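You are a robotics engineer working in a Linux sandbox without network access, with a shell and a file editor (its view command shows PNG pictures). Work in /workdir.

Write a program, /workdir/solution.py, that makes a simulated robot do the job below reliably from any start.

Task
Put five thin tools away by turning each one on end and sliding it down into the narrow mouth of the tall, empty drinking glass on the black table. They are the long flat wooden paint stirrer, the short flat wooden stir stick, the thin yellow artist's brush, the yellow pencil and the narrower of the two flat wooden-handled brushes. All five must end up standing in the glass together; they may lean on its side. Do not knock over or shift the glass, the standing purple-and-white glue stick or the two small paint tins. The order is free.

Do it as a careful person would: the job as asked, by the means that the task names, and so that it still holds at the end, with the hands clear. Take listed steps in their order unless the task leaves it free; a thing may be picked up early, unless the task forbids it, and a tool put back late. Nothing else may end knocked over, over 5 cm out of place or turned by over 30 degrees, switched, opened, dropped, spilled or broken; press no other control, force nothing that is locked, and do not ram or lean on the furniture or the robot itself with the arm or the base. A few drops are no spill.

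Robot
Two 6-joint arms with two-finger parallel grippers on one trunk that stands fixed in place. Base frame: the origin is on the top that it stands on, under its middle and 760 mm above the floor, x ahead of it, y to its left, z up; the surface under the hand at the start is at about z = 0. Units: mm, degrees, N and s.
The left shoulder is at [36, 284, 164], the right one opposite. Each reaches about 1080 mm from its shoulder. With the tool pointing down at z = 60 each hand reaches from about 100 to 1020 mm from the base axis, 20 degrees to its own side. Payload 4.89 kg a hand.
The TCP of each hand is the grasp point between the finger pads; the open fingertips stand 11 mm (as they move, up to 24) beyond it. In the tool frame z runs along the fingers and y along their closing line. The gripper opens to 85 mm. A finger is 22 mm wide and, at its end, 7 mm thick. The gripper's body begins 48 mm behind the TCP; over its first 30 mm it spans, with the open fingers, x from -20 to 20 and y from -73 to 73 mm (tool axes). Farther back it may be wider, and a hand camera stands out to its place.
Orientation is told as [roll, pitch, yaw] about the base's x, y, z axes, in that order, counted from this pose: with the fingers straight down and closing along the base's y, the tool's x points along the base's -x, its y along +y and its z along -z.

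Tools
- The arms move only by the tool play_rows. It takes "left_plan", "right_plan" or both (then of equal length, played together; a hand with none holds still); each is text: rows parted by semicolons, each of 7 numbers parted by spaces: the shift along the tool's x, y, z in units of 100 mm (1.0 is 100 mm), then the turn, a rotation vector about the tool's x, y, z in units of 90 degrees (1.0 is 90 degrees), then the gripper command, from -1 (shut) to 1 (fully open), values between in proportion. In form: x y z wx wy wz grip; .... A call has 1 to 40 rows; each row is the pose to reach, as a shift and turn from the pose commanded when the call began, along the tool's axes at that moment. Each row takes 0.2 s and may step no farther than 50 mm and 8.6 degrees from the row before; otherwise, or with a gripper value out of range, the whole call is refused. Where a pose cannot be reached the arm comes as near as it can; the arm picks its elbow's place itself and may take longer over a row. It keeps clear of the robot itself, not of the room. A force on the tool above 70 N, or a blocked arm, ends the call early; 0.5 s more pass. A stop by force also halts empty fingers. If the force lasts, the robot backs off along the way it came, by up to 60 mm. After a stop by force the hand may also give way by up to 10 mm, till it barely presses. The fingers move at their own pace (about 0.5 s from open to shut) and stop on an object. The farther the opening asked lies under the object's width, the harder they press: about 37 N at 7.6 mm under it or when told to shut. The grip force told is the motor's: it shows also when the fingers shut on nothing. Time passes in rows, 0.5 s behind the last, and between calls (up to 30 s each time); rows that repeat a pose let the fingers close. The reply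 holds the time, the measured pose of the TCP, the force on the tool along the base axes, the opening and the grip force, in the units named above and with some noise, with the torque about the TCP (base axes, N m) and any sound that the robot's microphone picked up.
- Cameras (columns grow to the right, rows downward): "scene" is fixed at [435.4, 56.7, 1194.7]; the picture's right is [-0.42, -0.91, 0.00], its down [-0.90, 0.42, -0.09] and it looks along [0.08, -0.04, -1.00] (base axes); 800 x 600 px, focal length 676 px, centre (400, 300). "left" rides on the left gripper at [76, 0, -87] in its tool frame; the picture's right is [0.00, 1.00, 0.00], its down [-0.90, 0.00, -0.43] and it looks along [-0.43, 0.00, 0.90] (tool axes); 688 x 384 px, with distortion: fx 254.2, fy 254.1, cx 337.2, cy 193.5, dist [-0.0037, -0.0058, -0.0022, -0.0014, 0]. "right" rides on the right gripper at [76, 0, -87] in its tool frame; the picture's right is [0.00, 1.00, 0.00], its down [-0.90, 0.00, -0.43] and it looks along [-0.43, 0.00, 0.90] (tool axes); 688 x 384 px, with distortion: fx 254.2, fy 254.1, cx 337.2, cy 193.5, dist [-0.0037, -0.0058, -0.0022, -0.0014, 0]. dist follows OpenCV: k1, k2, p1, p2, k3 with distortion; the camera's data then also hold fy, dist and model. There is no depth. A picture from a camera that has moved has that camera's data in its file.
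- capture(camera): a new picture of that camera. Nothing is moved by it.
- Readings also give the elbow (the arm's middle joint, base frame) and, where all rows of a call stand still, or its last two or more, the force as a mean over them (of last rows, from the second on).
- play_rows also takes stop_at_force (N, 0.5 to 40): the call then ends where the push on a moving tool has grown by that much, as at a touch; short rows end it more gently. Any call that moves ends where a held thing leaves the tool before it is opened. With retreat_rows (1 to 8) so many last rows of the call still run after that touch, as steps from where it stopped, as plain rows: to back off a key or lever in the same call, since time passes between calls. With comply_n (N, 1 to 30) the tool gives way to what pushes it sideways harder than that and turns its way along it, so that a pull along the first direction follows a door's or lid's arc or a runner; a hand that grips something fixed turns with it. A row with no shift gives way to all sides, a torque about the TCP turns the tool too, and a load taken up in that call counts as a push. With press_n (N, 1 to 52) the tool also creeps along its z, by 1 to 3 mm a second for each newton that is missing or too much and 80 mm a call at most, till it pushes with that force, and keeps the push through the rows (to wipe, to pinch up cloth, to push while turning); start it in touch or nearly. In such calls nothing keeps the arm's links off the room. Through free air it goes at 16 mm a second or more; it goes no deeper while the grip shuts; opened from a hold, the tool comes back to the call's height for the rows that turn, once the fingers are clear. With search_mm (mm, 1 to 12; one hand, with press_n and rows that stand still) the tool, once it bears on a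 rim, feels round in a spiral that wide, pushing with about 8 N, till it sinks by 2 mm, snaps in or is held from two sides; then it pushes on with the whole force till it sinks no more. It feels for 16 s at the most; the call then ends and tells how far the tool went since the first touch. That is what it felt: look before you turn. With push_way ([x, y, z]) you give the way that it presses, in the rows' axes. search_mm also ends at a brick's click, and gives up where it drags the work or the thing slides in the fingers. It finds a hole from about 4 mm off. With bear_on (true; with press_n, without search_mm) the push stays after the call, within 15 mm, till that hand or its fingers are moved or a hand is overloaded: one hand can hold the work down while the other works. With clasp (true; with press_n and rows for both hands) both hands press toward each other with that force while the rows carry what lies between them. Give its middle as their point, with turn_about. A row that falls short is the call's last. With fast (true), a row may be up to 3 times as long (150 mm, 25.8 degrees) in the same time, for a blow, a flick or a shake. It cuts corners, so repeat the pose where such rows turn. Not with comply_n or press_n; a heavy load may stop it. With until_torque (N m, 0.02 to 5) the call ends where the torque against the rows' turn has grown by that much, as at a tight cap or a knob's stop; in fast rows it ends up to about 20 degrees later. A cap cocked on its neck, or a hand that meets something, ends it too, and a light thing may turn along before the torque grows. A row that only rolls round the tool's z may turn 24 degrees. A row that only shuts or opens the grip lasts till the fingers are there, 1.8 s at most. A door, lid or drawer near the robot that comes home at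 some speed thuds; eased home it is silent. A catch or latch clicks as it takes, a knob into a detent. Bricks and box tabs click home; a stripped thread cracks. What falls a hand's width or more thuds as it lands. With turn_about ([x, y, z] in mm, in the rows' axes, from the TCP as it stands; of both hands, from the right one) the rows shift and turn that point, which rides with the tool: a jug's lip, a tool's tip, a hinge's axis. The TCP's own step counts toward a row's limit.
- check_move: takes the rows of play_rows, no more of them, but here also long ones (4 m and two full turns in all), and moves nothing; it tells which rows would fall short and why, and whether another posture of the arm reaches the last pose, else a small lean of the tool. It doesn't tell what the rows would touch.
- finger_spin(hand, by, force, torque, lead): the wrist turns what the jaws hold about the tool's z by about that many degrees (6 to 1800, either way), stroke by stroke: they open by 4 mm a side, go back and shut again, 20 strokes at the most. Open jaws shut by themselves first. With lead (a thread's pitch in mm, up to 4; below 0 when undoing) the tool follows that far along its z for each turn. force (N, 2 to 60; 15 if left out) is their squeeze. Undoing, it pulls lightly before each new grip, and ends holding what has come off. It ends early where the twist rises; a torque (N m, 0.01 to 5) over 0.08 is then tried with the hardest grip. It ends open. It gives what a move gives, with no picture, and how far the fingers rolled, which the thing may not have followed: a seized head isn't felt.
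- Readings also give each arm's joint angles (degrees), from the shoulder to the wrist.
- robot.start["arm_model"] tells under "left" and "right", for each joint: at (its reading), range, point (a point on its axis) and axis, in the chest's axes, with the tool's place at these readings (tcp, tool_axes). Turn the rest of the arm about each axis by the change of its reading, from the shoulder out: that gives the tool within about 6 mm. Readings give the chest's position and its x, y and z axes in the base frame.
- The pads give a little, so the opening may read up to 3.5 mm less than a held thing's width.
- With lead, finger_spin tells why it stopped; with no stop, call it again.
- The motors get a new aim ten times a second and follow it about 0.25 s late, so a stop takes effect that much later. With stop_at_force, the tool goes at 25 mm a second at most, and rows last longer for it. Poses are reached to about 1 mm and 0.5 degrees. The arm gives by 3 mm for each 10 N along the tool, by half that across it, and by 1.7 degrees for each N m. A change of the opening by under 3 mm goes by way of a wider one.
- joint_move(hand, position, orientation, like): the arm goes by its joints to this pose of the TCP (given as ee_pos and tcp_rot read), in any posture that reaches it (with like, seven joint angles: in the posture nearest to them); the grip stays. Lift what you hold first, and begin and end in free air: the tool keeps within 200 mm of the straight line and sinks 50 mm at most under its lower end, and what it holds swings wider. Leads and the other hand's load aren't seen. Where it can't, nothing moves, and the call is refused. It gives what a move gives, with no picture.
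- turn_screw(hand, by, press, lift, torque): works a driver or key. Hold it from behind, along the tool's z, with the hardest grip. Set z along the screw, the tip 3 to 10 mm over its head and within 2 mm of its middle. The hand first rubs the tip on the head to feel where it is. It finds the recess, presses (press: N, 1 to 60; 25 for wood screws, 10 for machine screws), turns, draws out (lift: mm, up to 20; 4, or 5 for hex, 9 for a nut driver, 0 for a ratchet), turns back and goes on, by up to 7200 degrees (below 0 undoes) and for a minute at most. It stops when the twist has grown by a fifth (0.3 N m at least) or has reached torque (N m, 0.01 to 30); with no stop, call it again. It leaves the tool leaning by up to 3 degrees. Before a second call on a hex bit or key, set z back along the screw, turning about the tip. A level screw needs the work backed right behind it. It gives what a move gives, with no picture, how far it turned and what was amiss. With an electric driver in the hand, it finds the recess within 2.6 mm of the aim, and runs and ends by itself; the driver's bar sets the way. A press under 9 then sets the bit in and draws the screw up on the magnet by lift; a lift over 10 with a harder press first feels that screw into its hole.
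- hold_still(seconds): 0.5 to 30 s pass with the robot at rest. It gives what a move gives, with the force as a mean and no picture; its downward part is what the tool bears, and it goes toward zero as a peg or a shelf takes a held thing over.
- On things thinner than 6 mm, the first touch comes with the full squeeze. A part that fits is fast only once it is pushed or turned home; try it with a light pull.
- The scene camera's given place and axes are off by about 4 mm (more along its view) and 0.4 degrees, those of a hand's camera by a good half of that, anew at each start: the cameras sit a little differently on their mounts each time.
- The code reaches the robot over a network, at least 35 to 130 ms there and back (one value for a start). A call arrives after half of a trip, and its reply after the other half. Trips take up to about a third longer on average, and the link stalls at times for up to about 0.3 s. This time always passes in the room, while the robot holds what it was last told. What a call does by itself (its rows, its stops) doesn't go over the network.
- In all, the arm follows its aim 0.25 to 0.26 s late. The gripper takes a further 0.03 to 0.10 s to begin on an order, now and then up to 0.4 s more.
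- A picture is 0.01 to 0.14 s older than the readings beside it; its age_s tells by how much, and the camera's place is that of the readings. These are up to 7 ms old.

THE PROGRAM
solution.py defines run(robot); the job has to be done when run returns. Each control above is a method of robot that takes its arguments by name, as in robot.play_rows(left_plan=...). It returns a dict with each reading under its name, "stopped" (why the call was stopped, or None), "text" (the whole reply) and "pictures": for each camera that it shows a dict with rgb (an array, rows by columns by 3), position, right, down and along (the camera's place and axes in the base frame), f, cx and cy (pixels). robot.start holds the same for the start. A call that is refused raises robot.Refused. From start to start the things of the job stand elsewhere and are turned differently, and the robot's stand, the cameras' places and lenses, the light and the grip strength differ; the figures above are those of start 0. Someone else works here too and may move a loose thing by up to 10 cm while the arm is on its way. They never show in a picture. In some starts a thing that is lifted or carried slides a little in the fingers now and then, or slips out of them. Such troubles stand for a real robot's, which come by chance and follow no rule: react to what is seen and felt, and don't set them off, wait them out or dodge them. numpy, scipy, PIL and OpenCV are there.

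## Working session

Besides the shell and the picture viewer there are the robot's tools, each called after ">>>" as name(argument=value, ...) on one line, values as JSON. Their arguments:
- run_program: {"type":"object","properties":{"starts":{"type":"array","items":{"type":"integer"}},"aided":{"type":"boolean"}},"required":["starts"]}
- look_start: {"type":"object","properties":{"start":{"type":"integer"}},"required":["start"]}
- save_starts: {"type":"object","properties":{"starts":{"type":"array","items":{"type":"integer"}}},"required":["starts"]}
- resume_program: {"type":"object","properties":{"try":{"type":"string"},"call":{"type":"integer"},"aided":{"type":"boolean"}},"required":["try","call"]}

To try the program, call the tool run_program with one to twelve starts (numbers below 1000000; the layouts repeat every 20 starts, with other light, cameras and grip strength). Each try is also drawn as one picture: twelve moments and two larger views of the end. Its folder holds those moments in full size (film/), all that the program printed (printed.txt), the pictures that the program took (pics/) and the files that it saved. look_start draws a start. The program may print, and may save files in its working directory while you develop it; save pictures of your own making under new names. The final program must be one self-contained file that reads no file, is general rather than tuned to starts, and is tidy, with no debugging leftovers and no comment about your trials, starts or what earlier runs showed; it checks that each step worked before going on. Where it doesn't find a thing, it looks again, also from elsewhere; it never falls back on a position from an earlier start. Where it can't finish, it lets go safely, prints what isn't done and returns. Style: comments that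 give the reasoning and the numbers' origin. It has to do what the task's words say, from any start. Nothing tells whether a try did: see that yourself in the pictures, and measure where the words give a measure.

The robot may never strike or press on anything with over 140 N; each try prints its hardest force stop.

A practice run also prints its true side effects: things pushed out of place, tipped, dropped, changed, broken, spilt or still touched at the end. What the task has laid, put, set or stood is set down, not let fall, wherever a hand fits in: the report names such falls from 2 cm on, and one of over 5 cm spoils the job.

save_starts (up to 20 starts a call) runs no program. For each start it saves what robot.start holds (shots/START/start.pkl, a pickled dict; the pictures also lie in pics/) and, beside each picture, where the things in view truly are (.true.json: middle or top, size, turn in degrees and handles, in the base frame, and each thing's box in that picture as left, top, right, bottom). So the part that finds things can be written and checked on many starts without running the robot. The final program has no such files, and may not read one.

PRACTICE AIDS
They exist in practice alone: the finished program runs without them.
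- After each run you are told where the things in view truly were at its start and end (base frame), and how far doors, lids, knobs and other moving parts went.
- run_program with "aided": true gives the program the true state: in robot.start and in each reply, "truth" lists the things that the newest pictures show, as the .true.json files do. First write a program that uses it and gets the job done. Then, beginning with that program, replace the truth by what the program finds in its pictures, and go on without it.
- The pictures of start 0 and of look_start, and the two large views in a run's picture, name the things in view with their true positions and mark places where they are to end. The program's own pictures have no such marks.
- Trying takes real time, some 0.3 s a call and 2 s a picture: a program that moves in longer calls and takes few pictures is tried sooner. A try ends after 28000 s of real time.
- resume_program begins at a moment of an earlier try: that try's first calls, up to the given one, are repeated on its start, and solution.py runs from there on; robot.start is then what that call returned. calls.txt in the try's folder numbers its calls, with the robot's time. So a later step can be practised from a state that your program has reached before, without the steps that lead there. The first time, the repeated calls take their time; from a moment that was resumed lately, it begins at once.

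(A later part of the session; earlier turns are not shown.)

```bash
cd /workdir && sed -n 420,860p solution.py
```

```text
def edge_scores(view, tool, lies, blur):
    """For many lies: how plainly the tool's edges show, with its colour on their inner side, and
    the share of them that is in sight."""
    points, half = lies.at(tool.stations), tool.half_width(tool.stations)
    sideways = unit(np.cross(lies.axis, lies.foot - view.eye))[:, None]
    if tool.flat:
        # Seen face on, its outline is that of the nearer face; seen edge on, that of the nearer edge.
        facing, edge_on = [np.sum(sideways * way[:, None], -1, keepdims=True) for way in (lies.across, lies.normal)]
        for way, size, share in ((lies.normal, tool.thickness / 2, facing), (lies.across, half[:, None], edge_on)):
            toward = np.sign(np.sum((view.eye - lies.foot) * way, -1, keepdims=True)) * way
            points = points + toward[:, None] * size * share ** 16
        half = half * np.abs(facing[..., 0]) + tool.thickness / 2 * np.abs(edge_on[..., 0])
    pixels, depth = view.project(points)
    to_side = view.project(points + sideways * half[..., None])[0] - pixels
    lengthways = unit(view.project(points + lies.axis[:, None])[0] - pixels)
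    gap, width = 0.4 + blur, np.linalg.norm(to_side, axis=-1, keepdims=True)
    side, way = tool.sides[:, None], tool.ways[:, None]
    edge = pixels + side * to_side
    outward = np.where(way == 0, side * unit(to_side), way * lengthways)
    image = view.colours(blur)
    inner = view.sample(image, edge - outward * np.where(way == 0, np.minimum(gap, width), gap))
    outer = view.sample(image, edge + outward * gap)
    # The colour is judged deeper inside, where the background does not bleed in.
    core = view.sample(image, edge - outward * np.where(way == 0, np.minimum(2.5 * gap, width), 2.5 * gap))
    contrast = np.linalg.norm((inner - outer)[..., :3] * [0.7, 1, 1], axis=-1)
    seen = inner[..., 4] * outer[..., 4] * (depth > 30)
    plain = colour_match(core, tool.colours) * contrast / (contrast + 0.08)
    return (plain * seen) @ tool.weights, seen @ tool.weights


def lie_scores(views, tool, lies, blur=0.6):
    """The mean score over the views; what no view shows earns little."""
    batches = [lies.pick(slice(first, first + 500)) for first in range(0, len(lies.foot), 500)]
    total, seen = sum(np.hstack([edge_scores(view, tool, batch, blur) for batch in batches]) for view in views)
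    return total / np.maximum(seen, 0.6 * len(views))


def lie_score(views, tool, lie):
    return float(lie_scores(views, tool, lie.stepped(np.zeros((1, 6)), tool.length))[0]) if views else 0.0


def fit_lie(views, tool, lie, spread, rng, rounds=12, cost=lambda lies: 0):
    """The lie near this one that fits the views best, and its score."""
    def score(steps, progress):
        lies = lie.stepped(steps, tool.length)
        return lie_scores(views, tool, lies, 2.0 if progress < 0.2 else 1.2 if progress < 0.5 else 0.6) - cost(lies)

    best = lie.stepped(maximise(score, spread, rng, rounds), tool.length)
    return best, lie_score(views, tool, best)


def distinct(tool, lies, scores, count, apart):
    """The best-scoring lies whose ends differ by `apart` mm at least."""
    scores, chosen = scores.copy(), []
    while len(chosen) < count and len(scores) and scores.max() > 0.05:
        chosen.append(lies.pick(np.argmax(scores)))
        scores[lies.off(chosen[-1], tool.length) < apart] = 0
    return chosen


def find_near(views, tool, lie, rng):
    """A lying tool's lie and its score. Its sides alone would also fit if it had been pushed along
    its own length, so all of that line is tried."""
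    pushed = lie.stepped(np.outer(np.arange(-100, 101, 2), [1, 0, 0, 0, 0, 0]), tool.length)
    guesses = [lie] + distinct(tool, pushed, lie_scores(views, tool, pushed, 2.0), 1, 0)
    return max((fit_lie(views, tool, guess, [3, 2, 3, 2, 3, 4 * tool.flat], rng) for guess in guesses),
               key=lambda fit: fit[1])


def find_in_fingers(views, tool, in_hand, pose, rng):
    """A held tool's lie and its score. It may have slid between the pads or swung about them, but
    it stays midway between the fingers."""
    def unlikely(lies):
        """An end may be hidden or pale, so without a cost the fit would drift along the sides."""
        return 0.01 * np.abs((lies.at([0, tool.length]) - pose[0]) @ pose[1][:, 1]).sum(1) \
            + 0.003 * np.abs(np.sum((lies.foot - pose[0]) * lies.axis, 1) - in_hand.foot @ in_hand.axis)

    def refined(guess):
        return fit_lie(views, tool, guess, [3, 1, 4, 0.7, 1.5, 0], rng, cost=unlikely)

    lie, score = refined(in_hand.out_of(pose))
    if score > 0.45:
        return lie, score
    pads = np.array([0, 0, 15.0])
    station = (pads - in_hand.foot) @ in_hand.axis
    swing, slide, lift = np.array(list(product(np.radians(np.arange(-100, 101, 1.5)), range(-32, 33, 4),
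                                               range(-8, 9, 4)))).T[..., None]
    axes = np.cos(swing) * in_hand.axis + np.sin(swing) * in_hand.normal
    feet = in_hand.at(station) + lift * np.cross(axes, in_hand.across) + (slide - station) * axes
    guesses = Lie(pose[0] + feet @ pose[1].T, axes @ pose[1].T, pose[1] @ in_hand.across)
    fits = [refined(guess) for guess in distinct(tool, guesses, lie_scores(views, tool, guesses, 2.0), 5, 10)]
    # It is believed to have moved only if that fits clearly better.
    other, other_score = max(fits, key=lambda fit: fit[1], default=(lie, 0))
    return (other, other_score) if other_score > score + 0.05 else (lie, score)


def find_in_glass(views, tool, lie, glass, rng):
    """The best lie of a tool that stands in the glass, and its score. It is looked for near the
    given lie, and then leaning on every side of the rim."""
    def unlikely(lies):
        """Nothing passes through the glass; but a foot may be wedged some way above its floor."""
        at_rim = lies.foot + lies.axis * (GLASS_HEIGHT - lies.foot[:, 2:]) / lies.axis[:, 2:]
        raised = lies.foot[:, 2] - GLASS_FLOOR
        return 0.002 * np.maximum(raised - 2, 0) + 0.02 * (
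            np.maximum(np.linalg.norm(lies.foot[:, :2] - glass, axis=1) - GLASS_WELL, 0)
            + np.maximum(np.linalg.norm(at_rim[:, :2] - glass, axis=1) - GLASS_MOUTH, 0) + np.maximum(-2 - raised, 0))

    def refined(guess, along):
        return fit_lie(views, tool, guess, [along, 3, 3, 5, 5, 12 * tool.flat], rng, cost=unlikely)

    fits = [refined(lie, 1)]
    if fits[0][1] < 0.45:
        count = 12000
        feet = np.r_[glass, GLASS_FLOOR] + heading(rng.uniform(0, 360, count)).T * rng.uniform(0, 22, (count, 1)) \
            + UP * rng.uniform(-20, 20, (count, 1)).clip(0)
        leaning = rng.uniform(0, 360, count)
        at_rim = np.r_[glass, GLASS_HEIGHT] + heading(leaning).T * rng.uniform(12, 27, (count, 1))
        guesses = Lie(feet, at_rim - feet, heading(leaning + rng.normal(90, 30, count)).T)
        scores = lie_scores(views, tool, guesses, 1.2) - unlikely(guesses)
        fits += [refined(guess, 3) for guess in distinct(tool, guesses, scores, 4, 10)]
    return max(fits, key=lambda fit: fit[1] + 0.04 * (fit is fits[0]))


def best_views(views, tool, lie, count=5):
    """The views that show most of a lie in most pixels."""
    def worth(view):
        pixels = view.project(lie.at(np.linspace(0, tool.length, 9)))[0]
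        return np.mean(view.sample(view.seen, pixels)) ** 2 / np.linalg.norm(lie.at(tool.length / 2) - view.eye)

    return [view for view in sorted(views, key=worth, reverse=True)[:count] if worth(view) > 0.3 / 900]


class Votes:
    """Where in the room the views agree on a narrow streak of a tool's colour."""

    LEVELS = np.arange(2, 166, 5)

    def __init__(self, views):
        self.grid = Grid(3)
        streaks = []
        for view in views:
            colours = view.colours(0.6)
            warm = colours[..., 1] * ramp(colours[..., 0], 0.3, 0.45)
            # Warmer than the surroundings, and no wider than 31 px: 30 mm seen from 250 mm.
            narrow = cv2.morphologyEx(warm, cv2.MORPH_TOPHAT, np.ones((31, 31), np.uint8))
            streaks.append(np.dstack([ramp(narrow, 0.03, 0.08) * ramp(warm, 0.4, 0.3),
                                      colour_match(colours, YELLOW) * ramp(narrow, 0.1, 0.25),
                                      colour_match(colours, ORANGE) * ramp(narrow, 0.1, 0.25)]).astype(np.float32))
        layers = []
        for z in self.LEVELS:
            weights = [self.grid.weight(view, z)[..., None] for view in views]
            layers.append(sum(w * self.grid.warp(view, s, z) for view, s, w in zip(views, streaks, weights))
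                          / (sum(weights) + 0.7))
        self.votes = np.stack(layers, axis=2)
        self.low, self.cell = np.r_[self.grid.low, self.LEVELS[0]], np.array([3, 3, 5])

    def guesses(self, tool, rng, count=14):
        """Lies along lines through two well-voted cells, the best of them and all different."""
        colours = [colour for _, colour in tool.bands]
        votes = self.votes[..., 1 if YELLOW in colours else 2 if ORANGE in colours else 0]
        # Of each column of cells only the best height counts.
        tops = votes.max(2)
        cells = np.argwhere(tops > 0.3 * tops.max())
        points = self.low + self.cell * np.c_[cells, votes.argmax(2)[tuple(cells.T)]]
        if len(points) < 2:
            return []
        odds = tops[tuple(cells.T)].astype(float) ** 2
        a, b = points.astype(np.float32)[rng.choice(len(points), (2, 600000), p=odds / odds.sum())]
        apart = np.linalg.norm(a - b, axis=1) / tool.length
        a, b = [p[(apart > 0.25) & (apart < 0.9)][:100000] for p in (a, b)]
        lies = Lie(a - unit(b - a) * rng.uniform(0, 0.4 * tool.length, (len(a), 1)), b - a)

        def mean_votes(stations):
            return sum(ndimage.map_coordinates(votes, ((lies.foot + s * lies.axis - self.low) / self.cell).T,
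                                               order=0, mode="nearest") for s in stations) / len(stations)

        stations = [s for s in np.linspace(4, tool.length - 4, 16)
                    if tool.colour(s) in (WOOD, PALE_WOOD, YELLOW, ORANGE, BRISTLE)]
        blank = [s for s in np.linspace(4, tool.length - 4, 16) if tool.colour(s) == STEEL]
        score = mean_votes(stations) - 0.3 * mean_votes([-10, tool.length + 10] + blank)
        return distinct(tool, lies, score, count, 22)


def search_tool(views, votes, tool, rng):
    """The lies of a tool that the views allow, best first, as (score, lie)."""
    found = []
    for lie in votes.guesses(tool, rng):
        near = best_views(views, tool, lie)
        if len(near) >= 2:
            lie, score = fit_lie(near, tool, lie, [7, 3, 4, 3, 4, 0], rng, rounds=7)
            found.append((score, lie, near))
    found = [(lie, near) for _, lie, near in sorted(found, key=lambda f: -f[0])[:4]]
    if tool.flat:       # after a fall it may stand on its edge
        height = tool.outline[:, 1].max()
        found += [(Lie(np.r_[lie.foot[:2], height], lie.axis * [1, 1, 0], UP), near) for lie, near in found
                  if lie.at(tool.length / 2)[2] < height + 12]
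    found = [fit_lie(near, tool, lie, [3, 1.5, 2, 1.5, 2, 0], rng, rounds=8) + (near,) for lie, near in found]
    return sorted(((score, lie) for lie, score, near in found if not is_wide_brush(near, tool, lie, score, rng)),
                  key=lambda f: -f[0])


def is_wide_brush(views, tool, lie, score, rng):
    """The two flat brushes differ in little but the width of the head."""
    return tool is NARROW_BRUSH and fit_lie(views, WIDE_BRUSH, lie, [2, 1, 1, 2, 1, 10], rng, rounds=9)[1] > score


def wide_brush_beside(views, narrow, rng):
    """The wide brush's lie, or None. It matters only where it leaves the fingers little room, so it
    is looked for at both sides of the narrow one, with gaps of 10 to 30 mm."""
    guesses = [narrow.stepped(np.array([0, side * (20 + gap), 0, side * (40 + gap), 0, 0]), WIDE_BRUSH.length)
               for side in (-1, 1) for gap in (10, 30)]
    near = best_views(views, NARROW_BRUSH, narrow)
    lie, score = max((fit_lie(near, WIDE_BRUSH, guess, [6, 5, 3, 5, 5, 12], rng, rounds=14) for guess in guesses),
                     key=lambda fit: fit[1] * (ball_gap(WIDE_BRUSH.balls(fit[0]), NARROW_BRUSH.balls(narrow)) > -3))
    return lie if score > 0.25 else None


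def rested(tool, lie):
    """Its shaded underside makes a tool seem up to 6 mm too high: that near the table, it lies on
    it, unless it stands on its edge."""
    ends = lie.at([0, tool.length])
    if ends[:, 2].mean() > tool.thickness / 2 + 6 or abs(lie.across[2]) > 0.7:
        return lie
    ends[:, 2] = tool.thickness / 2
    return Lie(ends[0], ends[1] - ends[0])


def clutter_map(views):
    """A grid, and for each cell how far from plain table or cloth it looks (0 to 1): edges and
    colour count, and so does being unseen."""
    grid = Grid(3)
    clutter, weights = 0.3, 0.3
    for view in views:
        colours = view.colours(1.2)
        slope = np.hypot(*[cv2.Sobel(colours[..., 0], cv2.CV_32F, x, 1 - x) for x in (0, 1)]) / 8
        marked = np.maximum(ramp(slope, 0.008, 0.02), ramp(np.hypot(colours[..., 1], colours[..., 2]), 0.06, 0.12))
        weight = grid.weight(view, 0)
        clutter, weights = clutter + weight * grid.warp(view, marked.astype(np.float32), 0), weights + weight
    return grid, ndimage.gaussian_filter(clutter / weights, 3)


# ---------------------------------------------------------------- the arms

def angle_about(axis, a, b):
    """The turn about an axis that takes the direction a to b (radians)."""
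    return np.arctan2(axis @ np.cross(a, b), a @ b - (a @ axis) * (b @ axis))


def shifted(pose, shift):
    return pose[0] + shift, pose[1]


def blend(a, b, share):
    return a[0] + share * (b[0] - a[0]), a[1] @ turn(share * turn_between(a[1], b[1]))


class Chain:
    """One arm's six joints, from the start's arm model. The shoulder, the elbow and the first
    wrist joint turn about parallel axes, which gives the joints of a pose in closed form."""

    USED = [0, 1, 3, 4, 5, 6]       # the model lists seven joints; the third is fixed

    def __init__(self, start, side):
        model = start["arm_model"][side]
        chest = np.array(start["chest axes"], float)
        self.home = np.radians(model["at"])[self.USED]
        self.limits = np.radians(model["range"])[self.USED] + np.radians([6, -6])
        self.points = np.array(model["point"])[self.USED] @ chest + start["chest position"]
        self.axes = unit(np.array(model["axis"])[self.USED] @ chest)
        self.home_pose = read_pose(start, side)
        self.hand_length = (self.home_pose[0] - self.points[4]) @ self.home_pose[1][:, 2]

    def forward(self, joints):
        """The hand's pose, and the arm's corners from the elbow to the wrist's middle."""
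        axes, shift, points = np.eye(3), np.zeros(3), []
        for point, axis, angle in zip(self.points, self.axes, joints - self.home):
            points.append(axes @ point + shift)
            axes = axes @ turn(axis * angle)
            shift = points[-1] - axes @ point
        pose = axes @ self.home_pose[0] + shift, axes @ self.home_pose[1]
        return pose, np.array(points[2:5] + [pose[0] - self.hand_length * pose[1][:, 2]])

    def inverse(self, pose):
        """The joints for a pose in the start's posture, or None where it is out of reach or the
        wrist comes within 20 degrees of folding flat, where small moves take large turns."""
        base, shoulder, elbow, wrist = self.points[:4]
        swivel, hinge, _, _, tilt, roll = self.axes
        home, middle = [p - self.hand_length * axes[:, 2] - base for p, axes in (self.home_pose, pose)]
        offset = home @ hinge / np.linalg.norm(middle[:2])
        if abs(offset) > 0.9:
            return None
        aside = np.sign(angle_about(swivel, hinge, home)) * np.arccos(offset)
        swivelled = angle_about(swivel, turn(swivel * aside) @ hinge, middle)
        middle, axes = turn(-swivel * swivelled) @ middle, turn(-swivel * swivelled) @ pose[1]
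        x_home, _, z_home = self.home_pose[1].T
        pitched = angle_about(hinge, np.cross(hinge, z_home), np.cross(hinge, axes[:, 2]))
        reach = middle + turn(hinge * pitched) @ (wrist - base - home) + base - shoulder
        upper, fore, reach = [v - hinge * (v @ hinge) for v in (elbow - shoulder, wrist - elbow, reach)]
        bend = (reach @ reach - upper @ upper - fore @ fore) / (2 * np.linalg.norm(upper) * np.linalg.norm(fore))
        if abs(bend) > 0.97 or abs(axes[:, 2] @ hinge) > np.cos(np.radians(20)):
            return None
        bent_home = angle_about(hinge, upper, fore)
        bent = np.sign(bent_home) * np.arccos(bend) - bent_home
        raised = angle_about(hinge, upper + turn(hinge * bent) @ fore, reach)
        axes = turn(-hinge * pitched) @ axes
        tilted = angle_about(tilt, z_home, axes[:, 2])
        rolled = angle_about(roll, x_home, turn(-tilt * tilted) @ axes[:, 0])
        signs = np.r_[1, np.sign(self.axes[1:4] @ hinge), 1, 1]
        joints = self.home + signs * [swivelled, raised, bent, pitched - raised - bent, tilted, rolled]
        centres = self.limits.mean(1)
        joints = centres + (joints - centres + np.pi) % (2 * np.pi) - np.pi
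        return joints if np.all((joints > self.limits[:, 0]) & (joints < self.limits[:, 1])) else None


def read_pose(reply, side):
    return (np.array(reply[side + "_ee_pos"], float),
            Rotation.from_euler("xyz", reply[side + "_tcp_rot"], degrees=True).as_matrix() @ HAND_DOWN)


class Setback(Exception):
    """A step did not work; the tool in question gets another try."""


class NoWay(Setback):
    """A move was not begun, as the arm would not reach or not keep clear."""


class NoRoom(Setback):
    """The fingers cannot get at a tool."""


class Arm:
    """Moves one arm and keeps its latest readings. While it holds a tool, `held` is that tool
    and its lie in the tool frame."""

    def __init__(self, robot, side):
        self.robot, self.side, self.other = robot, side, None
        self.chain, self.mount = Chain(robot.start, side), Mount()
        self.asked, self.held = 85.0, None
        self.note(robot.start)

    def note(self, reply):
        self.pose = read_pose(reply, self.side)
        self.joints = np.radians(reply[self.side + "_joint angles"])[Chain.USED]
        self.opening = float(reply[self.side + "_opening"])
        self.force = np.array(reply[self.side + "_ft_force"], float)

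    @property
    def is_empty(self):
        """Of shut fingers: they read up to 0.3 mm on nothing, and 1.5 on the thinnest tool."""
        return self.opening < 0.8

    @property
    def holds_by_faces(self):
        """Whether a flat tool has turned over between the pads: each is wider than 12 mm, and thinner."""
        return self.held[0].flat and self.opening < 12

    def play(self, poses, **options):
        """Goes through poses, a row each. Tells whether it was stopped by a touch or a block."""
        for first in range(0, len(poses), 40):
            place, axes = self.pose
            rows = [np.r_[(p - place) @ axes / 100, turn_between(axes, r) * 2 / np.pi, self.asked / 42.5 - 1]
                    for p, r in poses[first:first + 40]]
            plan = "; ".join(" ".join(f"{value:.5f}" for value in row) for row in rows)
            reply = self.robot.play_rows(**{self.side + "_plan": plan}, **options)
            self.note(reply)
            self.other.note(reply)
            if any(arm.held and arm.is_empty for arm in (self, self.other)):
                raise Setback("it slipped out of the fingers")
            if reply["stopped"]:
                return True
        return False

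    def follow(self, paths):
        """Goes along paths, each a function from 0..1 to a pose, easing into and out of each.
        Rows stay within 42 mm and 7 degrees, a little under what play_rows allows."""
        poses = []
        for path in paths:
            probes = [path(share) for share in np.linspace(0, 1, 21)]
            pace = max(max(np.linalg.norm(a[0] - b[0]) / 42, np.linalg.norm(turn_between(a[1], b[1])) / np.radians(7))
                       for a, b in zip(probes, probes[1:]))
            shares = np.linspace(0, 1, int(1.5 * 20 * pace) + 2)[1:]      # easing peaks at 1.5 times the mean
            poses += [path(s * s * (3 - 2 * s)) for s in shares]
        if self.play(poses + poses[-1:]):
            raise Setback(f"the {self.side} arm was stopped on its way")

    def line(self, *poses):
        """Straight lines through poses."""
        self.follow([partial(blend, a, b) for a, b in zip((self.pose,) + poses, poses)])

    def swing(self, route, goal):
        """Along a route of plan_route(). Between its two places all joints turn evenly."""
        (up, first), (over, last) = route
        # The model is off by up to 1 mm; blending that out makes the swing end where it should.
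        models = [self.chain.forward(joints)[0] for joints in (first, last)]
        misses = [(pose[0] - model[0], model[1].T @ pose[1]) for pose, model in zip((up, over), models)]

        def between(share):
            place, axes = self.chain.forward(first + share * (last - first))[0]
            shift, twist = blend(*misses, share)
            return place + shift, axes @ twist

        self.follow([partial(blend, self.pose, up), between, partial(blend, over, goal)])

    def settle(self, pose):
        """A long move ends up to 3 mm off. Short ones after it bring that down to half a mm; they
        aim a little short, as the joints overshoot when they break loose."""
        for _ in range(4):
            if np.linalg.norm(pose[0] - self.pose[0]) < 0.6 \
                    and np.linalg.norm(turn_between(self.pose[1], pose[1])) < np.radians(0.4):
                break
            self.line(blend(self.pose, pose, 0.65))

    def feel(self, pose, force, step):
        """Toward a pose in rows of `step` mm, until a touch of `force` N. Tells whether it touched."""
        count = int(np.linalg.norm(pose[0] - self.pose[0]) / step) + 1
        return self.play([blend(self.pose, pose, (i + 1) / count) for i in range(count)], stop_at_force=force)

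    def grip(self, opening):
        self.asked = float(np.clip(opening, 0, 85))
        self.play([self.pose] * 3)

    def look(self):
        picture = self.robot.capture(camera=self.side)["pictures"][self.side]
        return View(picture, self.pose, self.opening, self.mount)

    def eye_pose(self, eye, yaw, lift):
        """The hand's pose that puts its camera at `eye`."""
        axes = hand_axes(yaw, lift)
        return np.asarray(eye, float) - axes @ self.mount.place, axes


# ---------------------------------------------------------------- keeping clear, and planning

def cylinder_balls(xy, radius, height, lowest=0.0):
    """The side and top of an upright cylinder as balls (rows of x, y, z and radius)."""
    size = min(radius, 8.0)
    rings = [(radius - size, z, 12) for z in np.arange(height - 2 * size, lowest, -12)] \
        + [(r, height - size, 14) for r in np.arange(radius - 2 * size, 0, -14)] + [(radius - size, height - size, 5)]
    return np.array([(xy[0] + r * np.cos(a), xy[1] + r * np.sin(a), z, size) for r, z, pitch in rings
```

```bash
cd /workdir && sed -n 860,1330p solution.py
```

```text
    return np.array([(xy[0] + r * np.cos(a), xy[1] + r * np.sin(a), z, size) for r, z, pitch in rings
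                     for a in np.linspace(0, 2 * np.pi, int(2 * np.pi * r / pitch) + 1, endpoint=False)])


def hand_boxes(opening):
    """The hand as boxes in the tool frame, mirrored in y: their low corners, their high corners,
    and how far each is padded all round. The first two are a finger's thin end and its holder;
    the others are about 3 mm larger than side views of the hand show them."""
    half, tip = opening / 2, fingertip(opening)
    boxes = np.array([(-11, half, tip - 10, 11, half + 7, tip, 0),
                      (-11, half, tip - 38, 11, half + 15, tip - 10, 0),
                      (-23, 0, -38, 23, half + 40, tip - 38, 0),            # the fingers' links
                      (-23, 0, -80, 23, 66 + half / 4, -38, 0),
                      (0, 0, -180, 0, 0, -105, 42),                         # the round body
                      (-58, 0, -175, -30, 17, -80, 4),                      # the block and plug on its back
                      (40, 0, -125, 98, 14, -75, 6)], float)                # the camera
    return boxes[:, :3], boxes[:, 3:6], boxes[:, 6]


def arm_balls(pose, corners):
    """The forearm and the wrist's three housings: 45 mm in radius, and 62 at the joints."""
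    flange = pose[0] - 160 * pose[1][:, 2]
    ends = np.vstack([corners, flange])
    links = [np.linspace(a, b, n) for a, b, n in zip(ends, ends[1:], (9, 3, 3, 3))]
    return np.vstack([np.c_[np.vstack(links), np.full(18, 45)], np.c_[corners, np.full(4, 62)]])


class Room:
    """What is known to be where. `lying` and `inside` (the glass) map names to (tool, lie)."""

    def __init__(self):
        self.round = {kind: [] for kind in ROUND}
        self.glass = None
        self.lying, self.inside = {}, {}
        self.doubts = []        # balls round places where something may stand
        self.bedded = set()     # the names of tools that seem to lie on something flat, as on the canvas
        self.misses = []        # where a tool could not be taken or laid down

    @property
    def top(self):
        """The height of the glass with all that stands in it."""
        return max([GLASS_HEIGHT] + [lie.at(tool.length)[2] for tool, lie in self.inside.values()])

    def is_taken(self, tool, lie):
        """Whether another tool is known to be along most of this lie."""
        points = np.c_[lie.at(np.linspace(0, tool.length, 9)), np.zeros(9)]
        return any(np.median([ball_gap(point[None], other.balls(its_lie)) for point in points]) < 2
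                   for name, (other, its_lie) in {**self.lying, **self.inside}.items() if name != tool.name)

    def is_in_glass(self, tool, lie):
        middle = lie.at(tool.length / 2)
        return abs(lie.axis[2]) > 0.8 and np.linalg.norm(middle[:2] - self.glass) < GLASS_MOUTH + 5

    def obstacles(self, arm, but=None):
        """Everything that an arm must keep clear of, as balls: but for one tool, by its name."""
        parts = [cylinder_balls(xy, ROUND[kind][0] + 2, ROUND[kind][1] + 1)
                 for kind in ("stand", "cup", "tin", "glue") for xy in self.round[kind]]
        # The jar, tub and bottles on the stand reach 132 mm from its middle and are up to 192 mm high.
        parts += [cylinder_balls(xy, 132, 195, 68) for xy in self.round["stand"]]
        parts += self.doubts + ([] if self.glass is None else [cylinder_balls(self.glass, 32, GLASS_HEIGHT)])
        parts += [tool.balls(lie) for name, (tool, lie) in {**self.lying, **self.inside}.items() if name != but]
        other = arm.other
        hand = np.array([(0, -40, -5, 32), (0, 40, -5, 32), (0, -35, -55, 45), (0, 35, -55, 45),
                         (0, 0, -110, 50), (-45, 0, -100, 28), (75, 0, -100, 42)], float)
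        parts += [arm_balls(other.pose, other.chain.forward(other.joints)[1]),
                  np.c_[other.pose[0] + hand[:, :3] @ other.pose[1].T, hand[:, 3]]]
        if other.held:
            parts.append(other.held[0].balls(other.held[1].out_of(other.pose)))
        return np.vstack(parts)


def gaps(arm, joints, opening, obstacles, pose=None):
    """How far the fingers' ends, and how far the rest of the arm, are from the nearest obstacle.
    Flat things are not mapped (canvas, rag, beads: up to 25 mm), so the hand's body stays above
    that, and the arm above the 45 mm of a cup that may have been overlooked."""
    model_pose, corners = arm.chain.forward(joints)
    place, axes = pose or model_pose
    (low, high, padding), links = hand_boxes(opening), arm_balls(model_pose, corners)
    near = obstacles[np.abs(obstacles[:, :3] - place).max(1) < 260]
    local = (near[:, None, :3] - place) @ axes
    local[..., 1] = np.abs(local[..., 1])
    apart = np.linalg.norm(np.maximum(np.maximum(low - local, local - high), 0), axis=2) - near[:, 3:]
    apart = apart.min(0, initial=999) - padding
    down = axes[2] * [1, 0, 1]
    lowest = place[2] + np.minimum(low * down, high * down).sum(1) - high[:, 1] * abs(axes[2, 1]) - padding
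    return apart[:2].min(), min(apart[2:].min(), lowest[2:].min() - 12, lowest[4:].min() - 25,
                                ball_gap(links, obstacles), np.min(links[:, 2] - links[:, 3]) - 45)


def pose_gaps(arm, pose, opening, obstacles):
    """As gaps(), for a pose; far below zero if the arm does not reach it."""
    joints = arm.chain.inverse(pose)
    return (-99, -99) if joints is None else gaps(arm, joints, opening, obstacles, pose)


def travel_gap(arm, joints, obstacles):
    """The least gap of an arm and of what it holds, which both keep some way above the table."""
    if joints is None:
        return -99
    pose = arm.chain.forward(joints)[0]
    least = min(*gaps(arm, joints, max(arm.opening, arm.asked), obstacles), pose[0][2] - 25)
    if arm.held:
        balls = arm.held[0].balls(arm.held[1].out_of(pose))[::5]
        least = min(least, ball_gap(balls, obstacles), balls[:, 2].min() - 10)
    return least


def line_is_clear(arm, pose, shift, obstacles, wanted):
    """Whether a straight move from a pose keeps the wanted gap."""
    steps = np.linspace(0, shift, int(np.linalg.norm(shift) / 12) + 2)[1:]
    return all(travel_gap(arm, arm.chain.inverse(shifted(pose, step)), obstacles) > wanted for step in steps)


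def plan_way_out(room, arm):
    """A level shift after which the way up is free, as a tool may have lain under another. It also
    keeps the tool from being carried over the bottles on the stand: the swing to the glass bulges
    out by up to 80 mm."""
    obstacles = room.obstacles(arm)
    wanted = min(20, travel_gap(arm, arm.joints, obstacles)) - 2
    middle = arm.held[1].out_of(arm.pose).at(arm.held[0].length / 2)

    def cost(shift):
        halfway = ((middle + shift)[:2] + room.glass) / 2
        return np.linalg.norm(shift) + sum(4 * max(0, ROUND["stand"][0] + 80 - np.linalg.norm(halfway - xy))
                                           for xy in room.round["stand"])

    shifts = [0 * UP] + [away * heading(way) for away in range(20, 200, 20) for way in range(0, 360, 30)]
    return next((shift for shift in sorted(shifts, key=cost) if line_is_clear(arm, arm.pose, shift, obstacles, wanted)
                 and line_is_clear(arm, shifted(arm.pose, shift), 150 * UP, obstacles, wanted)), 0 * UP)


def plan_route(room, arm, goal):
    """A way to a pose with 20 mm to spare, or with as much as its two ends have; None if there is
    none. It goes up, swings over and comes down, as low as it can, and is told as the swing's two
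    ends, each a pose with its joint angles."""
    obstacles = room.obstacles(arm)

    def places_over(pose, joints):
        """Straight up; or at a slant, where that does not lead into the open."""
        wanted = min(20, travel_gap(arm, joints, obstacles)) - 3
        for way in [UP] + [UP + 0.7 * heading(degrees) for degrees in range(0, 360, 45)]:
            places = [(pose, joints)]
            for rise in (50, 60, 80, 100):
                if not line_is_clear(arm, places[-1][0], rise * way, obstacles, wanted):
                    break
                higher = shifted(places[-1][0], rise * way)
                places.append((higher, arm.chain.inverse(higher)))
            places = [place for place in places if travel_gap(arm, place[1], obstacles) > 20]
            if places:
                break
        return places

    end = arm.chain.inverse(goal)
    swings = [] if end is None else product(places_over(arm.pose, arm.joints), places_over(goal, end))
    for up, over in sorted(swings, key=lambda swing: sum(pose[0][2] for pose, _ in swing)):
        count = int(np.abs(up[1] - over[1]).max() / np.radians(2)) + 2
        if all(travel_gap(arm, joints, obstacles) > 20 for joints in np.linspace(up[1], over[1], count)):
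            return up, over
    return None


# Where a camera has what it looks at (tool frame): well above the fingers in its picture, or
# 35 degrees to the side, which lets it look down on a thing without the hand being over it.
AHEAD, ASIDE = np.array([-0.31, 0, 0.95]), np.array([0, 0.57, 0.82])


def looking_pose(room, arm, target, away, yaw, lift=0.0, roll=0.0, sight=AHEAD):
    """A pose whose camera sees a point from `away` mm or as much farther, or turned as little, as
    it takes to keep clear."""
    obstacles = room.obstacles(arm)
    for swerve, share in ((0, 1), (0, 0.5), (40, 1), (-40, 1), (90, 0.5), (-90, 0.5), (180, 0.5)):
        axes = turn(heading(yaw + swerve) * np.radians(roll * share)) @ hand_axes(yaw + swerve, lift * share)
        for more in (0, 40, 80, 140):
            pose = target - axes @ (arm.mount.place + (away + more) * sight), axes
            if min(pose_gaps(arm, pose, 85, obstacles)) > 25:
                return pose
    raise NoWay(f"the {arm.side} camera has no place to look from")


# With a tool standing on the glass's floor, the fingers are 3 mm above the rim at this station.
RIM_STATION = GLASS_HEIGHT - GLASS_FLOOR + 3
# A tool that cannot be held that high is let go at most this far above the floor.
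MOST_DROP = 17.0


def fingertip_low(pose, opening):
    """The height of the fingertips' lower corner."""
    return pose[0][2] + fingertip(opening) * pose[1][2, 2] - 11 * abs(pose[1][2, 0])


class Grasp:
    """The fingers close across a tool's width and meet its axis at `slant` degrees, the hand
    leaning toward its upper end, and the camera toward its foot unless `flipped`. The fingertips'
    deeper corner lies `depth` mm under the axis at `station`, or as deep as the surface under the
    tool allows; `play` is the gap at either side before closing."""

    def __init__(self, tool, lie, bedded, slant, station, depth, play, flipped=False):
        self.tool, self.lie, self.station, self.play = tool, lie, station, play
        self.choices = bedded, slant, station, depth, play, flipped
        # The fingertips stay half a mm above the surface.
        height = tool.thickness / 2 - 0.5 if bedded else (lie.at(station)[2] - 0.5) / max(lie.normal[2], 0.01)
        self.depth, self.on_surface = min(depth, height), height < depth
        sine, cosine = np.sin(np.radians(slant)), np.cos(np.radians(slant))
        # The other corner of the 22 mm wide fingertip is the lowest point once the tool is upright.
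        self.drop = max(0.0, RIM_STATION - (station - 22 * sine))
        # The stations that the pads cover, where a flat tool's whole edge counts.
        under = self.depth + tool.flat * tool.thickness / 2
        first = station - min(under * sine / max(cosine, 1e-6), 22 / sine - under * cosine / sine)
        last = station + under * cosine / sine
        self.cover = min(last, tool.solid[1]) - max(first, tool.solid[0])
        self.width = 2 * tool.half_width(np.linspace(first, last, 9)).max()
        self.opening = self.width + 2 * play
        x, z = cosine * lie.normal - sine * lie.axis, -sine * lie.normal - cosine * lie.axis
        corner = lie.at(station) - self.depth * lie.normal
        axes = np.column_stack([x, lie.across, z])
        self.pose = corner + 11 * x - fingertip(self.width) * z, axes * [-1, -1, 1] if flipped else axes

    def at(self, lie):
        """The same grasp for a slightly different lie."""
        return Grasp(self.tool, Lie(lie.foot, lie.axis, self.lie.across), *self.choices)

    def above(self, height):
        return shifted(self.pose, height * self.lie.normal)


def grasp_options(room, tool, lie, for_glass):
    """Grasps of a tool counted from one of its ends, with costs that count like mm of missing
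    clearance. For the glass the fingers take the upper end, at a slant that has the hand pointing
    14 to 35 degrees down at the mouth, since a level hand would bring the wrist near the table.
    Other grasps only serve to carry the tool to where there is room."""
    if for_glass:
        ways = product((55, 62, 69, 76), tool.solid[1] + np.array([10, 6, 2, -2, -6, -12]), [False])
    else:
        ways = product((90, 76, 69, 60, 50), np.arange(tool.solid[0] + 22, tool.solid[1], 6), (False, True))
    # The hand may lean to either side of a round tool, which gets a finger out of a narrow gap. It
    # leans with a thin blade that lies clearly askew, as the squeeze would turn that over.
    askew = np.degrees(np.arcsin(lie.across[2]) * np.sign(lie.normal[2]))
    askew = askew if tool.thickness < 5 and 10 < abs(askew) < 40 else 0
    for (slant, station, flipped), roll in product(ways, {askew, 0} if tool.flat else (0, -20, 20, -45, 45)):
        # The end of a fingertip rides up over a thin tool on a surface, where its corner does not.
        if tool.thickness < 5 and slant > 70 \
                or sum(np.linalg.norm(lie.at(station) - miss) < 12 for miss in room.misses) > 1:
            continue
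        rolled = Lie(lie.foot, lie.axis, turn(lie.axis * np.radians(roll)) @ np.cross(UP, lie.axis))
        group = []
        for depth in (3.5, 6, 10, 15):
            if roll and lie.at(station)[2] < depth + 16:        # the lower finger would meet the table
                break
            for play in (6, 4, 2.7, 2):
                grasp = Grasp(tool, rolled, tool.name in room.bedded, slant, station, depth, play, flipped)
                # The farther inside the pads a tool lies, the farther it may slide before it is lost.
                cost = 0.3 * max(0, 13 - grasp.cover) + 0.03 * max(0, 22 - grasp.cover) + 0.3 * (6 - play) \
                    + 0.2 * max(0, 6 - grasp.depth) + 0.08 * (15 - grasp.depth) \
                    + (0.15 if tool.flat else 0.03) * abs(roll - askew)
                if for_glass:
                    cost += 0.2 * grasp.drop + 0.03 * abs(slant - 62)
                else:
                    cost += 0.02 * (90 - slant) + 0.03 * abs(station - 11 - tool.length / 2) \
                        + 2 * (not tool.may_stand) + flipped
                # The stir stick's rounded end, 2 mm thick, gives no hold while it lies on a surface.
                holds = grasp.cover > min(6, 1.5 * tool.thickness) \
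                    and not (tool.thickness < 3 and grasp.on_surface and station > tool.length - 15)
                if holds and (grasp.drop <= MOST_DROP or not for_glass):
                    group.append((cost, grasp))
            if grasp.on_surface:
                break
        if group:
            yield sorted(group, key=lambda option: option[0])


def plan_grasp(room, arm, tool, lie, for_glass):
    """The best grasp that keeps clear of everything else, or None."""
    groups = [group for way_up, its_lie in ((tool, lie), (tool.upended, lie.upended(tool.length)))
              if way_up.may_stand or not for_glass for group in grasp_options(room, way_up, its_lie, for_glass)]
    obstacles = room.obstacles(arm, but=tool.name)
    best_cost, best = np.inf, None
    for group in sorted(groups, key=lambda group: group[0][0]):
        for cost, grasp in group:
            rest = 0
            for height in (0, 15, 40):
                if cost >= best_cost:
                    break
                fingers, rest = pose_gaps(arm, grasp.above(height), grasp.opening, obstacles)
                # While another kind of grasp is left to try, a finger wants a gap 4.5 mm wider than
                # itself. As the last resort it may graze a neighbour, which gives way.
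                tight = min(fingers - 1, fingers + grasp.play - 4.5) < 0 if for_glass else fingers < -0.5
                cost += np.inf if tight or rest < 0 else max(0, 4 - fingers) + 0.05 * max(0, 25 - rest)
            if cost < best_cost:
                best_cost, best = cost, grasp
            if rest < -12:      # the grasps of a group differ by less than that
                break
    return best


def plan_slide(room, arm, tool, lie):
    """For a tool that the fingers cannot get round: a pose of the shut fingers on top of it, and
    the level shift that brings it to where they can."""
    obstacles, balls = room.obstacles(arm, but=tool.name), tool.balls(lie)

    def least_gap(pose, shifts):
        least = np.inf
        for shift in shifts:
            least = min(least, *pose_gaps(arm, shifted(pose, shift), 0, obstacles))
            if least <= 0:
                break
        return least

    presses = []
    for lift, yaw, station in product((0, 15, -15, 30, -30, 45, -45), range(0, 360, 20), np.linspace(*tool.solid, 7)):
        axes = hand_axes(yaw, lift)
        # The fingertips touch with their lower edge.
        top = lie.at(station) + UP * min(tool.thickness / 2, tool.half_width(station))
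        pose = top - fingertip(0) * axes[:, 2] + 11 * np.sign(axes[2, 0].round(3)) * axes[:, 0], axes
        presses.append((min(12 - 0.1 * abs(lift), least_gap(pose, [0 * UP, 40 * UP])), pose))
    presses = sorted((press for press in presses if press[0] > 0), key=lambda press: -press[0])

    # A round tool would roll out from under the fingers if it were slid sideways.
    swerves = (0, 180) + (30, -30, 150, -150, 60, -60, 120, -120, 90, -90) * tool.flat
    for away, swerve in product((40, 70, 110, 150, 200), swerves):
        shifts = np.linspace(0, away * heading(bearing(lie.axis) + swerve), away // 10 + 1)
        gaps_on_way = [ball_gap(balls[::3] + np.r_[shift, 0], obstacles) for shift in shifts]
        if min(gaps_on_way) < min(1, gaps_on_way[0]) - 1:
            continue
        best_gap, best = 0, None
        for gap, pose in presses:
            if gap > best_gap:
                gap = min(gap, least_gap(pose, [shifts[-1] + 40 * UP, *shifts[::-2]]))
            if gap > best_gap:
                best_gap, best = gap, pose
        # There has to be room 10 mm before the end, as the tool may lag behind the fingers.
        if best and plan_grasp(room, arm, tool, Lie(lie.foot + shifts[-2], lie.axis), for_glass=False):
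            return best, shifts[-1]
    raise NoRoom("the fingers find no room to take it")


def carrying_pose(in_hand, lie):
    """The hand's pose that brings a held tool to a lie."""
    axes = np.column_stack([lie.axis, lie.across, lie.normal]) @ [in_hand.axis, in_hand.across, in_hand.normal]
    return lie.foot - axes @ in_hand.foot, axes


def resting_places(room, tool, now, clutter):
    """Level lies for a tool, the best first: on plain table or cloth near where it is now. For the
    stir stick, lying across a tin's lid is better still, as that leaves its ends free."""
    grid, marks = clutter
    spots = grid.xy[::6, ::6].reshape(-1, 2)
    options = []
    for swerve in range(-180, 180, 20):
        axis = heading(bearing(now.across) - 90 + swerve)
        # 15 mm beyond either end and 30 mm to either side, for the fingers.
        patch = np.array([s * axis + t * np.cross(UP, axis) for t in (-30, -10, 10, 30)
                          for s in np.linspace(-1, 1, 15) * (tool.length / 2 + 15)])
        cells = (spots[:, None] + patch[:, :2] - grid.low) / grid.cell
        worst = ndimage.map_coordinates(marks, np.moveaxis(cells, -1, 0), order=0, cval=1).max(1)
        costs = np.linalg.norm(spots - now.at(tool.length / 2)[:2], axis=1) + 1500 * np.maximum(worst, 0.12)
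        options += [(costs[i] + abs(swerve), np.r_[spots[i], 0], axis) for i in np.flatnonzero(worst < 0.35)]
        if tool.thickness < 3:
            options += [(abs(swerve), np.r_[xy, ROUND["tin"][1]], axis) for xy in room.round["tin"]]
    return [Lie(spot + UP * tool.thickness / 2 - axis * tool.length / 2, axis)
            for _, spot, axis in sorted(options, key=lambda option: option[0])[:2000]]


def plan_lay_down(room, arm, clutter):
    """A lie for the held tool, if possible with room to take it for the glass, and the hand's pose
    that brings it or the fingertips down there."""
    tool, in_hand = arm.held
    # A flat tool that has turned over is set down askew on its edge, so that it tips over flat.
    roll = np.radians(20) * arm.holds_by_faces
    obstacles = room.obstacles(arm)
    tops = obstacles[:, 2] + obstacles[:, 3]
    for needs_room, lie in product((True, False), resting_places(room, tool, in_hand.out_of(arm.pose), clutter)):
        floor = lie.foot[2] - tool.thickness / 2
        if ball_gap(tool.balls(lie)[::5], obstacles[tops > floor + 1.5]) < 35 \
                or any(np.linalg.norm(lie.at(tool.length / 2) - miss) < 12 for miss in room.misses):
            continue
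        pose = carrying_pose(in_hand, Lie(lie.foot, lie.axis, turn(lie.axis * roll) @ lie.across))
        pose = shifted(pose, max(0.0, -fingertip_low(pose, arm.opening)) * UP)
        way_up, its_lie = (tool, lie) if tool.may_stand else (tool.upended, lie.upended(tool.length))
        then = Grasp(way_up, its_lie, False, 66, way_up.solid[1], 6, 6)
        if needs_room:
            fits = pose_gaps(arm, pose, arm.opening + 12, obstacles)[1] > 5 \
                and min(pose_gaps(arm, then.pose, then.opening, obstacles)) > 8
        else:       # the place is bare, so the hand can do without most of its 12 mm over the table
            fits = pose_gaps(arm, shifted(pose, 10 * UP), arm.opening + 12, obstacles)[1] > 0
        if fits and plan_route(room, arm, shifted(pose, 45 * UP)):
            return lie, pose
    raise Setback("there is no free place to lay it down")


# The hand comes at the glass on this heading: from its own side, and away from the stand.
APPROACH = -30.0
# The order of the work, and where each tool's axis is to meet the glass's floor and the level of
# its rim, in mm (ahead, to the left) of its middle as the hand sees it. Each leans toward its own
# part of the wall and leaves the near side free for the next; short before long, so that no tool
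# already standing is in the fingers' way.
SLOTS = {STICK: ((13, 0), (22, 0)), NARROW_BRUSH: ((4, 0), (14, 0)), ARTIST_BRUSH: ((-4, -13), (1, -21)),
         PENCIL: ((-4, 14), (1, 21)), PADDLE: ((-12, 0), (-17, 0))}
TOOLS = {tool.name: tool for tool in SLOTS}


def plan_way_in(room, arm, slot, blocked, rng):
    """The lie on the glass's floor that the held tool can reach by sliding along its own axis, as
    near its slot as the others allow, and away from lies that proved `blocked`. Also tells how
    far above that lie the fingers have to stop; below zero, how much deeper they could go."""
    tool, in_hand = arm.held
    count = 3000
    spread = rng.uniform(0, 1, (count, 1, 1)) ** 2
    spread[0] = 0
    aside = spread * rng.normal(0, 14, (count, 2, 2))
    swerve = np.round(spread[:, 0, 0] * rng.normal(0, 3, count)).clip(-5, 5) * 15
    to_base = turn(UP * np.radians(APPROACH))[:2, :2]
    ends = np.dstack([room.glass + (np.array(slot) + aside) @ to_base.T,
                      np.tile([GLASS_FLOOR, GLASS_HEIGHT], (count, 1))])
    lies = Lie(ends[:, 0], ends[:, 1] - ends[:, 0], heading(APPROACH + swerve + 90).T)

    def half_width(stations):
        """Of the room that it sweeps: all that is lower on the tool passes each station."""
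        return np.interp(stations, tool.outline[:, 0], np.maximum.accumulate(tool.outline[:, 1]))

    # The wall must not be touched at all: 0.5 N at the rim would begin to tip the glass.
    stations = np.array([1, 14, 70, GLASS_HEIGHT - GLASS_FLOOR])
    half = half_width(stations)
    radius = np.minimum(half, tool.thickness / 2)
    wall = np.interp(stations, [0, stations[-1]], [GLASS_WELL, GLASS_MOUTH]) - radius
    to_wall = np.min([wall - np.linalg.norm((lies.at(stations) + side * (half - radius)[:, None]
                                             * lies.across[:, None])[..., :2] - room.glass, axis=2)
                      for side in (-1, 1)], axis=(0, 2))
    to_others = np.full(count, 9.0)
    for other, lie in room.inside.values():
        balls = other.balls(lie)[::2]
        along, across, normal = [way @ balls[:, :3].T - np.sum(way * lies.foot, 1, keepdims=True)
                                 for way in (lies.axis, lies.across, lies.normal)]
        half = half_width(along)
        radius = np.minimum(half, tool.thickness / 2)
        apart = np.hypot(np.maximum(np.abs(across) - half + radius, 0), normal) - radius - balls[:, 3]
        to_others = np.minimum(to_others, apart.min(1))
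    costs = 0.1 * np.linalg.norm(aside, axis=2).sum(1) + 0.02 * np.abs(swerve) \
        + 1.5 * np.maximum(0, 3 - to_wall) + np.maximum(0, 2.5 - to_others) + np.where(to_wall < 1.5, np.inf, 0)
    for lie in blocked:
        costs += 0.5 * np.maximum(0, 14 - np.linalg.norm(lie.at([0, stations[-1]]) - ends, axis=2).sum(1))

    obstacles = room.obstacles(arm)
    best_cost, best = np.inf, None
    for i in np.argsort(costs)[:300]:
        if costs[i] >= best_cost:
            break
        lie = lies.pick(i)
        pose = carrying_pose(in_hand, lie)
        drop = max(-10.0, GLASS_HEIGHT + 3 - fingertip_low(pose, arm.opening))
        on_way = [shifted(pose, (max(drop, 0) + rise) * lie.axis) for rise in (0, 20, 150)]
        fingers, rest = np.min([pose_gaps(arm, each, arm.opening + 7, obstacles) for each in on_way], axis=0)
        cost = costs[i] + 0.7 * max(0, 2 - fingers) + 0.3 * max(0, 5 - rest)
        if rest > -3 and drop < MOST_DROP + 6 and cost < best_cost:
            best_cost, best = cost, (lie, drop)
    if best is None:
        raise Setback("it cannot be brought into the glass as it is held")
    return best


# ---------------------------------------------------------------- the job

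# Where each camera looks over the table from, as (eye, yaw, lift). Together they see all that the
# left arm reaches from several sides, and the fingers stay above everything on the table.
SURVEY = {"right": [((250, -200, 380), 0, 0), ((420, -330, 400), 90, 0), ((680, -250, 400), 70, 10),
                    ((400, -50, 380), -80, -10), ((330, -130, 330), 10, -25)],
          "left": [((400, 330, 400), 0, 0), ((650, 330, 400), 10, 0), ((800, 330, 380), -90, 0),
                   ((720, 80, 380), -10, 10), ((620, 160, 400), -90, -10), ((560, 0, 400), 70, 0),
                   ((420, 80, 400), 0, 0), ((300, -80, 380), -30, -10)]}
PARKED = {"left": np.array([330.0, 470.0, 400.0]), "right": np.array([330.0, -470.0, 400.0])}

# A tool's true lie scores 0.35 to 0.7, and what merely resembles it up to 0.3; pale wood on the
```

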